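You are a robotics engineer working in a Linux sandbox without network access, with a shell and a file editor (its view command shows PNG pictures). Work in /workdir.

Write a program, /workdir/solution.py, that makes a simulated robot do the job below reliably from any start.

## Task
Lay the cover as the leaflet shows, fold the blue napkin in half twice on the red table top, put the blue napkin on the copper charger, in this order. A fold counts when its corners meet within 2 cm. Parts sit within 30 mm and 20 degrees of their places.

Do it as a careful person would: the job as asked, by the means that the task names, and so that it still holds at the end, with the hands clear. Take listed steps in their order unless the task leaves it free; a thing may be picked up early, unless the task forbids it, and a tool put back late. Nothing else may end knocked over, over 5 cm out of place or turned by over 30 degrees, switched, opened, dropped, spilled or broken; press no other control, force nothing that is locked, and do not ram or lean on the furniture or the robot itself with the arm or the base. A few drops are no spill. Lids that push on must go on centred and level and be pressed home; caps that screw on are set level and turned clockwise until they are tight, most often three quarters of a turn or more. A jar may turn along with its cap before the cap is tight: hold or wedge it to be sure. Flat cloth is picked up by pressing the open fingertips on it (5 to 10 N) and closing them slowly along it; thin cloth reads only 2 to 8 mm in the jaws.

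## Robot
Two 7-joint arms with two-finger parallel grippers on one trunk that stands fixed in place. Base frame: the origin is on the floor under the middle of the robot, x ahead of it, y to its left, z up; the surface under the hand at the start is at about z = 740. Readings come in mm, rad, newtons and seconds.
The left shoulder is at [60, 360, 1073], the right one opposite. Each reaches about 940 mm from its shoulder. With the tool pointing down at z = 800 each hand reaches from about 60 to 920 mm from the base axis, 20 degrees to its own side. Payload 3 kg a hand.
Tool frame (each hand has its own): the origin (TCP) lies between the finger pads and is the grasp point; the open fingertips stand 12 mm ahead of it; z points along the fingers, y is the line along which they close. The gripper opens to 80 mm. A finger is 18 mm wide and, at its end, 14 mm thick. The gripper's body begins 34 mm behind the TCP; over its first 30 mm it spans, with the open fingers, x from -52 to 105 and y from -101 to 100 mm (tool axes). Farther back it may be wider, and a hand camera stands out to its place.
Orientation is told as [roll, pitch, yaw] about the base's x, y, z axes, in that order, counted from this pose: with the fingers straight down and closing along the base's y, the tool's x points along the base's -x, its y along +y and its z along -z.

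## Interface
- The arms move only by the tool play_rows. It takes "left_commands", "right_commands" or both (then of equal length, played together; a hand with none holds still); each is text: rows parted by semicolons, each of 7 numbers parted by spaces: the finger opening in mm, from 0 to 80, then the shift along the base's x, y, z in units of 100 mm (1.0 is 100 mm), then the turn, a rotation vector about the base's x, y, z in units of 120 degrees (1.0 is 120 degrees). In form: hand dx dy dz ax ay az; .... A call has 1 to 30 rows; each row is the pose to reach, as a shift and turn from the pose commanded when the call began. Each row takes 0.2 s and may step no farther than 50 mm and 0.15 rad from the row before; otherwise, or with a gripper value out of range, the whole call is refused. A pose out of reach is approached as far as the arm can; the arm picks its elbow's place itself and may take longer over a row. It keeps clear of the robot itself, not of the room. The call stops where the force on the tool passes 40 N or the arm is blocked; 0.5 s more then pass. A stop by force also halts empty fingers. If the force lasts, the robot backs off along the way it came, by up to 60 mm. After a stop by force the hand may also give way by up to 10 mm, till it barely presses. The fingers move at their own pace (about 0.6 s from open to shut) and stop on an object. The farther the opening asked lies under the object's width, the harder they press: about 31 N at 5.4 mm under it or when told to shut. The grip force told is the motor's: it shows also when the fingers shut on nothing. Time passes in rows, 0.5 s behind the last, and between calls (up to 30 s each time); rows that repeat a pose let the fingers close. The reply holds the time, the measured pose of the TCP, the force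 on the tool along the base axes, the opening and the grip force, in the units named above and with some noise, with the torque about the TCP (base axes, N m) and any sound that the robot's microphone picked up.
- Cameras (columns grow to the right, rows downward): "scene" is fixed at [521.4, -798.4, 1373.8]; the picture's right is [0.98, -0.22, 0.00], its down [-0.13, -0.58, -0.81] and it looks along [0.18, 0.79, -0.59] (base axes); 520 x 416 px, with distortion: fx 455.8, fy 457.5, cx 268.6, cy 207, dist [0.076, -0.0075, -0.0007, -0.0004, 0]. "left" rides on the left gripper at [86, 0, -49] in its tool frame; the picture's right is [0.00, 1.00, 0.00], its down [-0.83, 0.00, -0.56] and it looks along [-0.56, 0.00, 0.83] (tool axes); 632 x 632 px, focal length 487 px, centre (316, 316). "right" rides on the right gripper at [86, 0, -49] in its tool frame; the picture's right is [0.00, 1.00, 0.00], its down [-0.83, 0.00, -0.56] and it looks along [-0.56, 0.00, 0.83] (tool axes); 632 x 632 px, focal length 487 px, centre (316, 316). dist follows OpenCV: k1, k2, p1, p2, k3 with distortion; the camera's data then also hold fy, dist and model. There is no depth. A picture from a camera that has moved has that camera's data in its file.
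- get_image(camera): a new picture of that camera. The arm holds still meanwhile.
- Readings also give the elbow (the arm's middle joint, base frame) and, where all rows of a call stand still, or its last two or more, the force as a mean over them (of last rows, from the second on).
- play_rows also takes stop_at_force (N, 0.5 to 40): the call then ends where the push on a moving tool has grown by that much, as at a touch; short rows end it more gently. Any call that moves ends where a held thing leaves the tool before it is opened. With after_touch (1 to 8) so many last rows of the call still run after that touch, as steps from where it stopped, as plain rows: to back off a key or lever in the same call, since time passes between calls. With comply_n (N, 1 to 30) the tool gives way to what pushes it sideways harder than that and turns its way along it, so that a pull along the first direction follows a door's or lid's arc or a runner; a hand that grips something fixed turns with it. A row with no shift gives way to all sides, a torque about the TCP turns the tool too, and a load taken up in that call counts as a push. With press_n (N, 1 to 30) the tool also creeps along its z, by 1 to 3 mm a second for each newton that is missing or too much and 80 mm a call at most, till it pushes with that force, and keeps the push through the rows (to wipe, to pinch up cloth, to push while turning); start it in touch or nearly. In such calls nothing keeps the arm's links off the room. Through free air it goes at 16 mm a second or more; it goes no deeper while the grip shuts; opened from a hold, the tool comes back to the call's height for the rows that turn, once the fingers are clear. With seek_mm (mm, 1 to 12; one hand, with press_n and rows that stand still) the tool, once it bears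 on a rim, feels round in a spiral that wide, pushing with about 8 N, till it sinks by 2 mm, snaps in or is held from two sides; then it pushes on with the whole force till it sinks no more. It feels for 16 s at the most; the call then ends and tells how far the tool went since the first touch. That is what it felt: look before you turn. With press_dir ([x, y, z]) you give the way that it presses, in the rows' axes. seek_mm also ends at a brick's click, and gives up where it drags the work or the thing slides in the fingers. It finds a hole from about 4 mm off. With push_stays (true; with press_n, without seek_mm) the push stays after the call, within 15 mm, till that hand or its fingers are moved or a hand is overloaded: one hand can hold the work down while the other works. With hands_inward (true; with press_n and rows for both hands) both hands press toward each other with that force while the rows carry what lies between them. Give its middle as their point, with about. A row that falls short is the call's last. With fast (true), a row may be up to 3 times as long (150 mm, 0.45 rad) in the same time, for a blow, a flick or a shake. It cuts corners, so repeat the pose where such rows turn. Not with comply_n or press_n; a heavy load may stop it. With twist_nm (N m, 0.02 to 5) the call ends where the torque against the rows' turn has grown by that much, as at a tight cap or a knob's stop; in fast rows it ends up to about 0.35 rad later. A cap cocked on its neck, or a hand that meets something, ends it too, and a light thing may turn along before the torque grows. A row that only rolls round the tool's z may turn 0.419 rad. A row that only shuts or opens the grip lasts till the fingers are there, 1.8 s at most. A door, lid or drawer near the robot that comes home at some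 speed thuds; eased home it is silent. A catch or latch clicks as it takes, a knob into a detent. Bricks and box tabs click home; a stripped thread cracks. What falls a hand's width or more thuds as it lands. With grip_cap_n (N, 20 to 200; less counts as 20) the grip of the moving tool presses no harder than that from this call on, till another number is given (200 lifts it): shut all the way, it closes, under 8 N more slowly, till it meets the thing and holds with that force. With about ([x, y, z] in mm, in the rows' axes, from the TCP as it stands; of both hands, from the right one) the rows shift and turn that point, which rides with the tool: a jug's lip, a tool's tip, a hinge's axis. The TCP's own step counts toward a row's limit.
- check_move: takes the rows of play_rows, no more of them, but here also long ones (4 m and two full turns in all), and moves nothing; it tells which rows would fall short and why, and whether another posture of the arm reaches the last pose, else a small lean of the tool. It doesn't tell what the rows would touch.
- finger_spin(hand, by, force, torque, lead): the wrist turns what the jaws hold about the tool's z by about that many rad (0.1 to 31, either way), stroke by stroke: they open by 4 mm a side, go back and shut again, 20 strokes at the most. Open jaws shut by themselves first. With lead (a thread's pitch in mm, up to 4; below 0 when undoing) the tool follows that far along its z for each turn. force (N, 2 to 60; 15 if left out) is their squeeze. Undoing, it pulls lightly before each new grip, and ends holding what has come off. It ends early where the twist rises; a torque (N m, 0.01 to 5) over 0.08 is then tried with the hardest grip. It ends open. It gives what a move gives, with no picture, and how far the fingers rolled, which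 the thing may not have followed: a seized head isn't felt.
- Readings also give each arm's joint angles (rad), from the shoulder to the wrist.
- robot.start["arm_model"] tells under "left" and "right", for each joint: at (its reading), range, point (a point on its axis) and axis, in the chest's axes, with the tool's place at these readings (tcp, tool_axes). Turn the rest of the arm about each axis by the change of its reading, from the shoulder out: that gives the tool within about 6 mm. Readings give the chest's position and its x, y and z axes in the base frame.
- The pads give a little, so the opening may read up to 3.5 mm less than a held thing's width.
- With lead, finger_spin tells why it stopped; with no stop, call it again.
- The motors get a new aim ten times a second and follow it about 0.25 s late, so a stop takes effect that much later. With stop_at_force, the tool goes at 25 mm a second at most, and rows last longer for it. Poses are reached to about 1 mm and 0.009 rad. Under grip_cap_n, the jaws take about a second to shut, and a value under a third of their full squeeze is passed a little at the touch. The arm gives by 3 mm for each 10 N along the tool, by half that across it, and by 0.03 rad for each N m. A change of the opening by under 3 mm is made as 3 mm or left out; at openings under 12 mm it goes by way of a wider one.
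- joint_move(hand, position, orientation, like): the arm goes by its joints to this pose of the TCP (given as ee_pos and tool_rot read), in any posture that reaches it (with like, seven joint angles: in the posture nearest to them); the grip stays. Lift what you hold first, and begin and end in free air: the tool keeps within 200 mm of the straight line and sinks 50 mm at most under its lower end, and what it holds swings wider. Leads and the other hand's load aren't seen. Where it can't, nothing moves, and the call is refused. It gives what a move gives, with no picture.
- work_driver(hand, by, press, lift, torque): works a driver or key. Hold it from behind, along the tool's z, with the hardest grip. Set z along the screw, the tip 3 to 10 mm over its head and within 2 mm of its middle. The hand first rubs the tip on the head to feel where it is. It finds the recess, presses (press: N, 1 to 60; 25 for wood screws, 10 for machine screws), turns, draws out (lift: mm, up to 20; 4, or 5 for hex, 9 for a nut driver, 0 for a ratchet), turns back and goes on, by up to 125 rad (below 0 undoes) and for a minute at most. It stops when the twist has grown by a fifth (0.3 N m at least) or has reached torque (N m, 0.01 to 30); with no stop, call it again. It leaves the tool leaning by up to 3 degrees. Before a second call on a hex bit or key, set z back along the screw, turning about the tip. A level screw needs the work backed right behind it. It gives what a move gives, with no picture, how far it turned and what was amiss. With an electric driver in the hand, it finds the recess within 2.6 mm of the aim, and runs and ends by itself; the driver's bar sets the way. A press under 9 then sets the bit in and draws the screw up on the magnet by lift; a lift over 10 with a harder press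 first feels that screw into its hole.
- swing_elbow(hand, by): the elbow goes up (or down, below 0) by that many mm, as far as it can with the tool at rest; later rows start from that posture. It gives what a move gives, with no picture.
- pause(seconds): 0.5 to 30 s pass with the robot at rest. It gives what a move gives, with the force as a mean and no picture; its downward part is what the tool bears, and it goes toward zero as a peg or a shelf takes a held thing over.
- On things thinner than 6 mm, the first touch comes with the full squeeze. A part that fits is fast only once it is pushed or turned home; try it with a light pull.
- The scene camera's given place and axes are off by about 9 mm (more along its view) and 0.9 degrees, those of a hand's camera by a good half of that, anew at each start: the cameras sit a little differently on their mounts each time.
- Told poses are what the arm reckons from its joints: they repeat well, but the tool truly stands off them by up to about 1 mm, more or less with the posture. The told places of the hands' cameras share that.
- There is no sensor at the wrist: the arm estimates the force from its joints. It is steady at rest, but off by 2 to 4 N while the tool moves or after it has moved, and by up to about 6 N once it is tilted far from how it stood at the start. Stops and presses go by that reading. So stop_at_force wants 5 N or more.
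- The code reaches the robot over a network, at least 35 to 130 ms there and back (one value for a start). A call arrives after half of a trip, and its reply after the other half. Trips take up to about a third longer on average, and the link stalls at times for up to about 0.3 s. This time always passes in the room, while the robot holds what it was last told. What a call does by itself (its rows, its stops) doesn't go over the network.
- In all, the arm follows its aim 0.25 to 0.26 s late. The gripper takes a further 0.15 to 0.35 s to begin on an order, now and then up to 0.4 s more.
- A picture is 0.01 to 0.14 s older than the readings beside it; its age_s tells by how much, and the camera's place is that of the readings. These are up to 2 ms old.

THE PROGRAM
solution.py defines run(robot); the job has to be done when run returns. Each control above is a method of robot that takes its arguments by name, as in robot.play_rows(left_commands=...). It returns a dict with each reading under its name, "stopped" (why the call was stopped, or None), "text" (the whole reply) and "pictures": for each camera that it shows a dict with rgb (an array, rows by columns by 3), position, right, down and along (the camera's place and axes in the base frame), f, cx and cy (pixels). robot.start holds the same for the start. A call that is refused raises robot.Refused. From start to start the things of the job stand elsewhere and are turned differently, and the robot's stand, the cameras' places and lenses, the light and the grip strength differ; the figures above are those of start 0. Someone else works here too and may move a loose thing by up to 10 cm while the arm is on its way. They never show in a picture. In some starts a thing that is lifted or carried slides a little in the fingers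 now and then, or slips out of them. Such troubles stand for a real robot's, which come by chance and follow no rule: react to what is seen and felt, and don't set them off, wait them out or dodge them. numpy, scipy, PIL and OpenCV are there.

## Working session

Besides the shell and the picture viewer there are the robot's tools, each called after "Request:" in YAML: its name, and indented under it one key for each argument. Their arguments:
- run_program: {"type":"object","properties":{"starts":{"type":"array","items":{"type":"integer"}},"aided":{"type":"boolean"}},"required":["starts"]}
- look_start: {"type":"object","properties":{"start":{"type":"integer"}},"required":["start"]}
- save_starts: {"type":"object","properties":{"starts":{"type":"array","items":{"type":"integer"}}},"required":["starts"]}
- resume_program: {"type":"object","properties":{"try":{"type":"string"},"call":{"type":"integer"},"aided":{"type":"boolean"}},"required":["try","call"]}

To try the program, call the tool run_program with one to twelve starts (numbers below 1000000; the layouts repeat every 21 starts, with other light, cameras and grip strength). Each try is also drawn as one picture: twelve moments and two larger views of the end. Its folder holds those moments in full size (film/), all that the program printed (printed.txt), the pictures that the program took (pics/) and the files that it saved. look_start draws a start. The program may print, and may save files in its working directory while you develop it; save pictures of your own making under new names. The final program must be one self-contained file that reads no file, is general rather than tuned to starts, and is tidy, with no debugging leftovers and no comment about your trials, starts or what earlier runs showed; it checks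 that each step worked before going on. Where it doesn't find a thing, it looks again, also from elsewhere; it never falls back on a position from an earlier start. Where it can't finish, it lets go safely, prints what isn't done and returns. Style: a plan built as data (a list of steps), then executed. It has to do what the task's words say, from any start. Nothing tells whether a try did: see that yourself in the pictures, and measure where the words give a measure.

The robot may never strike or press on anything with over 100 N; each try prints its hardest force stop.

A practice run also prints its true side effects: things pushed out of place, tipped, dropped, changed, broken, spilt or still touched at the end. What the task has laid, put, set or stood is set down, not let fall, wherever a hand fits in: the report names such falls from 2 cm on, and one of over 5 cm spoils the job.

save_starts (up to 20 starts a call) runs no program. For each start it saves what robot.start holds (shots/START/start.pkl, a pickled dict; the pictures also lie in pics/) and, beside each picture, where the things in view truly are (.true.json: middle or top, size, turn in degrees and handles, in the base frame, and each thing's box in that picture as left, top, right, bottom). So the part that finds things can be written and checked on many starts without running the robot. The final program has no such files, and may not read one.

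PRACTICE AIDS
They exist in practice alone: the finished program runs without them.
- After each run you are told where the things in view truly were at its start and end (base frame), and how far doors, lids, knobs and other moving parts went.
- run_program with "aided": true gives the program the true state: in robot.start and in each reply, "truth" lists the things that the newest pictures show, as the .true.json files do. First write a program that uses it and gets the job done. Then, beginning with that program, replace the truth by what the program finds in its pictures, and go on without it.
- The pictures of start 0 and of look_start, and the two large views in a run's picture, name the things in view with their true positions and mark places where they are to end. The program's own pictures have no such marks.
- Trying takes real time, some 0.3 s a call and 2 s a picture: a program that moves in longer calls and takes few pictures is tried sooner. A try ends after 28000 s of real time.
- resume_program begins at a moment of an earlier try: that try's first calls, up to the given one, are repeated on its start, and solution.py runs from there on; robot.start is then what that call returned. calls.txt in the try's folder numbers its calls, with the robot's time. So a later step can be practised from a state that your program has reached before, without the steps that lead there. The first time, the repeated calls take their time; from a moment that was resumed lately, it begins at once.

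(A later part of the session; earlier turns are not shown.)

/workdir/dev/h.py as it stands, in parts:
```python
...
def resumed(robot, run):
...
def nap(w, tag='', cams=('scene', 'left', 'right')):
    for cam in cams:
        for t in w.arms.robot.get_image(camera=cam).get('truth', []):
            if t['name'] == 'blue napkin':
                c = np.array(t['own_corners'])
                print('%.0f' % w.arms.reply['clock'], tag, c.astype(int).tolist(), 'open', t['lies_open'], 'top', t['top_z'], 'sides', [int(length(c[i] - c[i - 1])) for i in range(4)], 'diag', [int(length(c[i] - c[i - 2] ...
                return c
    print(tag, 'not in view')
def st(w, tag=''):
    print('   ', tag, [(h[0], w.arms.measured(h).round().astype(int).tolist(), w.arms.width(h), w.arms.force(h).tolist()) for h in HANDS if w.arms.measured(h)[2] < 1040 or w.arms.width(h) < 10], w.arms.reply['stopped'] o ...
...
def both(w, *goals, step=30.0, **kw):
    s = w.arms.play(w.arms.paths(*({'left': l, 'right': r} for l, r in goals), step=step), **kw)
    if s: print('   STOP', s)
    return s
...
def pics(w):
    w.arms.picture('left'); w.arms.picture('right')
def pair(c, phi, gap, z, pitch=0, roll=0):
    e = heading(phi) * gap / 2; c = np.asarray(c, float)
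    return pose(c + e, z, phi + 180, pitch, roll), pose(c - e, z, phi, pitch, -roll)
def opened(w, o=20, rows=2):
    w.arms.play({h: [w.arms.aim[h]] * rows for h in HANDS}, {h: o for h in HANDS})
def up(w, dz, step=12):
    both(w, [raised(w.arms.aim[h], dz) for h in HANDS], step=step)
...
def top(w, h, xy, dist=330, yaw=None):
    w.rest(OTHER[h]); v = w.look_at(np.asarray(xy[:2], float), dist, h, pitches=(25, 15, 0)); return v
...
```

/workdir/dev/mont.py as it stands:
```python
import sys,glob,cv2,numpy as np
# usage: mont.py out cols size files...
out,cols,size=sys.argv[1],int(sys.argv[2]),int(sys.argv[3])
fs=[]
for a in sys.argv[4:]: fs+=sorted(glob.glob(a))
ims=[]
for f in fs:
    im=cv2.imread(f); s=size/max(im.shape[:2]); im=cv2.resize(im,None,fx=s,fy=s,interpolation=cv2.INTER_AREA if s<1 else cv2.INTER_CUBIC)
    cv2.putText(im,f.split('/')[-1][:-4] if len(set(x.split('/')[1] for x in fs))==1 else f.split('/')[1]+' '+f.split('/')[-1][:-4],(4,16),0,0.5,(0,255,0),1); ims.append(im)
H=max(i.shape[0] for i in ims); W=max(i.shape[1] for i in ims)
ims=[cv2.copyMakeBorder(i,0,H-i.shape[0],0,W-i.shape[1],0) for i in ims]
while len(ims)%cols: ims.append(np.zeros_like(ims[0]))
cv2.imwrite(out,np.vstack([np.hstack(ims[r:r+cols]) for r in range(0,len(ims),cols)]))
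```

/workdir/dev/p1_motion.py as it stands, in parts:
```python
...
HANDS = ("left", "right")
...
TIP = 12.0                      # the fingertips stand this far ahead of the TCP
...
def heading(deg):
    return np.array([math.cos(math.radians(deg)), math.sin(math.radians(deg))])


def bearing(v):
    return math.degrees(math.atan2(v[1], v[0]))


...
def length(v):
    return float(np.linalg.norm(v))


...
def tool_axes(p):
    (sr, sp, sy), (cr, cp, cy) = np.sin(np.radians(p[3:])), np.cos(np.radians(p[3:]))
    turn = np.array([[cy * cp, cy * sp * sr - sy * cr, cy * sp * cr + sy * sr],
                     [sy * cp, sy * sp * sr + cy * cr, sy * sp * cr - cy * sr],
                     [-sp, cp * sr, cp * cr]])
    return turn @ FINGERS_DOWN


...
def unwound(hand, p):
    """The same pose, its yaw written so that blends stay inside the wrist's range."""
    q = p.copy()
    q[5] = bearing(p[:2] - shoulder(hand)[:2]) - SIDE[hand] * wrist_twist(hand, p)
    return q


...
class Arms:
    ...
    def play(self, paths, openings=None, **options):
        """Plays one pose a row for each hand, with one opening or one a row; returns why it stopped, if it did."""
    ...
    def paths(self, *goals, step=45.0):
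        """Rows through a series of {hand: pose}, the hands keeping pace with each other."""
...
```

Request:
run_program:
  starts: [13]
  aided: true

```text
start 13: the program ran to its end; ended at 18 s after 156 calls; force stops 0; side effects: none; picture: runs/045_start13/film.png
truly, at the start (base frame, mm): dessert fork middle [850.0, 287.0, 746.0], turned -96.0 degrees; dessert spoon middle [761.0, 247.0, 747.0], turned -101.0 degrees; blue shot glass middle [680.0, 106.0, 774.0], turned -60.0 degrees; pink favour box middle [670.0, -462.0, 761.0], turned -80.0 degrees; gold tea light middle [842.0, -21.0, 755.0], turned -86.0 degrees; blue napkin middle [588.0, 220.0, 758.0], its own corners [[619.0, 304.0, 742.0], [673.0, 174.0, 741.0], [638.0, 104.0, 741.0], [505.0, 228.0, 741.0]], 29% lying open; red table top top [810.0, 0.0, 740.0], turned -90.0 degrees; cover charger top [650.0, -170.0, 745.0], turned -90.0 degrees; copper charger middle [650.0, -170.0, 747.0], turned -90.0 degrees
truly, at the end (base frame, mm): dessert fork middle [850.0, 287.0, 746.0], turned -96.0 degrees; dessert spoon middle [761.0, 247.0, 747.0], turned -101.0 degrees; blue shot glass middle [680.0, 106.0, 774.0], turned -60.0 degrees; pink favour box middle [670.0, -462.0, 761.0], turned -80.0 degrees; gold tea light middle [842.0, -21.0, 755.0], turned -86.0 degrees; blue napkin middle [588.0, 220.0, 758.0], its own corners [[619.0, 304.0, 742.0], [673.0, 174.0, 741.0], [638.0, 104.0, 741.0], [505.0, 228.0, 741.0]], 29% lying open; red table top top [810.0, 0.0, 740.0], turned -90.0 degrees; cover charger top [650.0, -170.0, 745.0], turned -90.0 degrees; copper charger middle [650.0, -170.0, 747.0], turned -90.0 degrees
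{'at': [0.06999, -0.08884, 0.05393, 2.20645, 0.00576, 1.02433, 0.12025], 'range': [[-2.86234, 2.86234], [-1.72788, 1.72788], [-2.86234, 2.86234], [0.10472, 3.03687], [-2.86234, 2.86234], [-0.57596, 3.12414], [-3.64774, 2.07694]], 'point': [[60.0, 360.0, 0.0], [60.0, 360.0, 0.0], [32.0, 362.0, 314.8], [113.6, 351.8, 322.1], [481.7, 306.7, 192.8], [481.7, 306.7, 192.8], [569.0, 296.1, 85.7]], 'axis': [[0.0, 0.0, -1.0], [0.0698, 0.9976, 0.0], [0.0885, -0.0062, -0.9961], [0.1232, 0.9924, 0.0048], [-0.8479, 0.1028, 0.5201], [0.1202, 0.9927, -0.0002], [0.0005, 0.0001, 1.0]], 'slides': [False, False, False, False, False, False, False], 'tcp': [569.0, 296.1, -14.3], 'tool_axes': [[-1.0, 0.0003, 0.0005], [0.0003, 1.0, -0.0001], [-0.0005, -0.0001, -1.0]]}
left pitch -15 roll 30 160:x 200:x 240:x 280:. 320:. 360:. 400:. 440:. 480:. 520:.
left pitch -15 roll 35 160:x 200:. 240:. 280:. 320:. 360:. 400:. 440:. 480:. 520:.
left pitch -15 roll 40 160:. 200:. 240:. 280:. 320:. 360:. 400:. 440:. 480:. 520:.
left pitch -15 roll 45 160:. 200:x 240:x 280:x 320:x 360:. 400:. 440:. 480:. 520:.
left pitch -15 roll 55 160:. 200:x 240:x 280:x 320:x 360:x 400:x 440:. 480:. 520:.
left pitch 0 roll 30 160:. 200:. 240:. 280:. 320:x 360:. 400:. 440:. 480:. 520:.
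left pitch 0 roll 35 160:. 200:. 240:. 280:x 320:x 360:. 400:x 440:x 480:x 520:x
left pitch 0 roll 40 160:. 200:. 240:. 280:x 320:. 360:. 400:. 440:. 480:. 520:.
left pitch 0 roll 45 160:. 200:. 240:. 280:x 320:x 360:x 400:x 440:x 480:x 520:x
left pitch 0 roll 55 160:. 200:. 240:. 280:. 320:x 360:x 400:x 440:x 480:x 520:x
left pitch 15 roll 30 160:. 200:. 240:. 280:. 320:. 360:. 400:. 440:. 480:x 520:.
left pitch 15 roll 35 160:. 200:. 240:. 280:. 320:. 360:. 400:. 440:. 480:. 520:.
left pitch 15 roll 40 160:. 200:. 240:. 280:. 320:. 360:. 400:. 440:. 480:. 520:.
left pitch 15 roll 45 160:. 200:. 240:. 280:. 320:. 360:. 400:x 440:x 480:x 520:x
left pitch 15 roll 55 160:. 200:. 240:. 280:. 320:. 360:. 400:x 440:x 480:x 520:x
[0.08, -0.009, -0.058, 2.594, -0.003, 0.56, -1.545] [140.0, 357.9, 1390.1]
[1.485, -0.731, -2.047, 2.731, -2.538, 0.464, 0.145] [112.1, 605.0, 1282.9]
None [1.426, -0.798, -2.032, 2.758, -2.679, 0.527, 0.201] [97.0, 620.0, 1267.8]
None [1.368, -0.871, -2.035, 2.782, -2.838, 0.586, 0.246] [79.1, 634.9, 1247.9]
None [1.089, -1.283, -2.128, 2.833, -2.854, 0.735, -0.251] [-24.0, 672.0, 1121.0]
fell short [0.979, -1.438, -2.19, 2.845, -2.854, 0.78, -0.452] [-62.0, 663.0, 1067.1]
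```

```bash
cd /workdir && cat >> dev/h.py <<'EOF'
def tp(a, b, z, lean, o=0, pitch=0):
    """both hands: closed tips (or the lower fingers' tip corners at opening o) at points a (left), b (right)"""
    a, b = np.asarray(a, float), np.asarray(b, float); phi = bearing(a - b); out = []
    for p, q, s in zip(pair((a + b) / 2, phi, length(a - b), z, pitch, lean), (a, b), (1, -1)):
        ax = tool_axes(p); fw = ax[:, 1] * np.sign(ax[:2, 1] @ heading(phi - 90))
        p[:3] += -TIP * ax[:, 2] + fw * o / 2; out.append(p)
    return out
def face2(w, yl, yr, xl, xr, lean=30, O=80, z0=714):
    g = w.arms; D = lambda p: dict(zip(HANDS, p)); t = math.tan(math.radians(lean))
    def P(dx, z, o=O, x=None):
        L = tp((xl + dx if x is None else x, yl), (xl + dx if x is None else x, yr), z, lean, o)[0]
        R = tp((xr + dx if x is None else x, yl), (xr + dx if x is None else x, yr), z, lean, o)[1]
        return L, R
    g.play(g.paths(D(P(-2, 775))), {h: O for h in HANDS})
    both(w, P(-4, 745), P(-4, 730), P(4, z0), P(2 + (737 - z0) * t, z0), P(0, 750, x=455), step=10); st(w); pics(w); nap(w, 'raised')
    os_ = [*range(O - 6, 11, -6), 0]
    Q = [P(0, 750, max(o, 4), 455) for o in os_]
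    g.play({h: [unwound(h, p[i]) for p in Q] for i, h in enumerate(HANDS)}, {h: os_ for h in HANDS}); st(w); pics(w); return nap(w, 'gripped')
def rfold(w, idx, held0):
    g = w.arms; yl, yr = g.aim['left'][1], g.aim['right'][1]
    T = lambda x, z, lean, dl=0, dr=0, el=0, er=0: tp((x + dl, yl + el), (x + dr, yr + er), z, lean)
    both(w, T(455, 800, 25), T(440, 900, 15), T(425, 1045, 10), step=25); st(w); nap(w, 'hang')
    both(w, T(520, 1030, 15), T(602, 992, 15), T(590, 978, 0), step=15); pics(w); c = nap(w, 'drawn')
    fl, fr = c[idx[0]], (c[idx[1]] if idx[1] is not None else None)
    el = fl[1] - held0[0]; er = el if fr is None else fr[1] - held0[1]
    xl = fl[0]; xr = xl if fr is None else fr[0]; xf = (xl + xr) / 2; print('   targets', xl, xr, el, er)
    xm = xf + 160; R = 128
    both(w, T(645, 920, 15), *[T(xm - R * math.sin(math.radians(a)), 748 + R * math.cos(math.radians(a)), 15 + a * 0.15, xl - xf, xr - xf, el, er) for a in (10, 25, 40, 60, 75, 85)], step=12); st(w); pics(w); nap(w, 'over')
    opened(w, 22)
    both(w, [g.aim[h] + [-30, 0, 25, 0, 0, 0] for h in HANDS], [g.aim[h] + [-30, 0, 70, 0, 0, 0] for h in HANDS], step=10)
    return nap(w, 'folded')
EOF
cat > dev/e10.py <<'EOF'


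def run(robot):
    w = resumed(robot, '015_start13'); g = w.arms
    g.opening = {h: 0.0 for h in HANDS}
    both(w, pair((760, 262), 90, 296, 820, 0, 25), pair((775, 262), 90, 296, 790, 0, 25), step=10)
    opened(w); both(w, pair((760, 262), 90, 296, 830, 0, 25), step=12); c = nap(w, 'flat')
    v = top(w, 'left', (640, 265), 480)
    l, r = c[0][:2] + (45, -20), c[3][:2] + (45, 20)
    g.play(g.paths(dict(zip(HANDS, tp(l, r, 850, 0))), dict(zip(HANDS, tp(l, r, 790, 0)))), {h: 0 for h in HANDS}); both(w, tp(l, r, 745, 0), step=20)
    g.play({h: [g.aim[h]] * 4 for h in HANDS}, press_n=6)
    both(w, [g.aim[h] + [433 - c[i][0], 0, 0, 0, 0, 0] for h, i in zip(HANDS, (0, 3))], step=8, press_n=6); up(w, 60, 25); pics(w); c = nap(w, 'at edge')
    held0 = c[0][1], c[3][1]
    face2(w, c[0][1] - 17, c[3][1] + 17, c[0][0], c[3][0])
    c = rfold(w, (1, 2), held0)
    v = top(w, 'left', (570, 265), 480)
EOF
./mk.sh p1_motion.py p2_view.py p3_parts.py p4_table.py p5_cell.py p6_cover.py p7_cloth.py h.py e10.py
```

```text
1347 ../solution.py
```

Request:
resume_program:
  try: "runs/025_start13"
  call: 180
  aided: true

```text
start 13: the program ran to its end; ended at 358 s after 40 calls; force stops 0; side effects: none; picture: runs/046_start13/film.png
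truly, at the start (base frame, mm): dessert fork middle [850.0, 287.0, 746.0], turned -96.0 degrees; dessert spoon middle [761.0, 247.0, 747.0], turned -101.0 degrees; blue shot glass middle [680.0, 106.0, 774.0], turned -60.0 degrees; pink favour box middle [670.0, -462.0, 761.0], turned -80.0 degrees; gold tea light middle [842.0, -21.0, 755.0], turned -86.0 degrees; blue napkin middle [588.0, 220.0, 758.0], its own corners [[619.0, 304.0, 742.0], [673.0, 174.0, 741.0], [638.0, 104.0, 741.0], [505.0, 228.0, 741.0]], 29% lying open; red table top top [810.0, 0.0, 740.0], turned -90.0 degrees; cover charger top [650.0, -170.0, 745.0], turned -90.0 degrees; copper charger middle [650.0, -170.0, 747.0], turned -90.0 degrees
truly, at the end (base frame, mm): dessert fork middle [630.0, 12.0, 746.0], turned -2.0 degrees; dessert spoon middle [625.0, -359.0, 747.0], turned 0.0 degrees; blue shot glass middle [796.0, -312.0, 774.0], turned -151.0 degrees; pink favour box middle [809.0, -44.0, 761.0], turned -91.0 degrees; gold tea light middle [843.0, -173.0, 755.0], turned -86.0 degrees; blue napkin middle [546.0, 266.0, 743.0], its own corners [[472.0, 433.0, 742.0], [473.0, 431.0, 741.0], [473.0, 104.0, 741.0], [462.0, 107.0, 742.0]], 48% lying open; red table top top [810.0, 0.0, 740.0], turned -90.0 degrees; cover charger top [650.0, -170.0, 745.0], turned -90.0 degrees
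303 flat [[492, 436, 742], [823, 425, 741], [820, 100, 747], [497, 109, 745]] open 0.96 top 751.0 sides [327, 331, 325, 323] diag [469, 454]
322 at edge [[435, 436, 741], [767, 426, 741], [763, 98, 745], [435, 112, 739]] open 0.97 top 749.0 sides [324, 332, 328, 328] diag [471, 456]
     [('l', [484, 419, 781, 30, 0, -90], 79.8, [0.2, 0.4, -1.4]), ('r', [484, 129, 782, -30, 0, 90], 80.0, [1.5, 0.0, 0.6])] 
328 raised [[452, 427, 777], [767, 426, 741], [763, 98, 745], [449, 115, 772]] open 0.96 top 777.0 sides [312, 317, 328, 315] diag [453, 445]
     [('l', [451, 419, 762, 30, 0, -90], 1.6, [0.3, -0.5, -0.5]), ('r', [451, 129, 762, -30, 0, 90], 1.8, [3.5, -0.1, 0.5])] 
332 gripped [[445, 428, 772], [764, 428, 741], [762, 99, 745], [447, 116, 771]] open 0.95 top 772.0 sides [312, 320, 329, 316] diag [457, 445]
     [('l', [423, 419, 1057, 10, 0, -90], 1.6, [0.3, -0.5, -0.9]), ('r', [423, 129, 1058, -10, 0, 90], 1.8, [1.6, 1.4, -2.6])] 
335 hang [[420, 427, 1069], [460, 432, 741], [468, 106, 742], [422, 115, 1068]] open 0.17 top 1069.0 sides [312, 330, 326, 329] diag [460, 457]
339 drawn [[591, 427, 1002], [470, 431, 743], [471, 106, 741], [591, 115, 1000]] open 0.4 top 1002.0 sides [312, 285, 325, 285] diag [430, 424]
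   targets 470.0 471.0 -5.0 -6.0
     [('l', [497, 415, 770, 28, 0, -90], 1.6, [0.1, 0.3, -0.9]), ('r', [498, 123, 770, -27, 0, 90], 1.8, [1.2, 0.1, 1.6])] 
345 over [[492, 423, 780], [474, 431, 743], [473, 105, 741], [495, 110, 779]] open 0.47 top 780.0 sides [313, 41, 326, 44] diag [320, 323]
349 folded [[472, 433, 742], [473, 431, 741], [473, 104, 741], [462, 107, 742]] open 0.48 top 763.0 sides [326, 2, 327, 11] diag [329, 324]
```

```bash
cd /workdir; python3 dev/mont.py tmp/a.png 5 312 'runs/046_start13/pics/*left.png' 'runs/046_start13/pics/*right.png'; tail -5 runs/046_start13/calls.txt
```

```text
216 349.2 s play_rows
217 349.2 s get_image
218 353.4 s play_rows
219 358.4 s play_rows
220 358.4 s get_image
```

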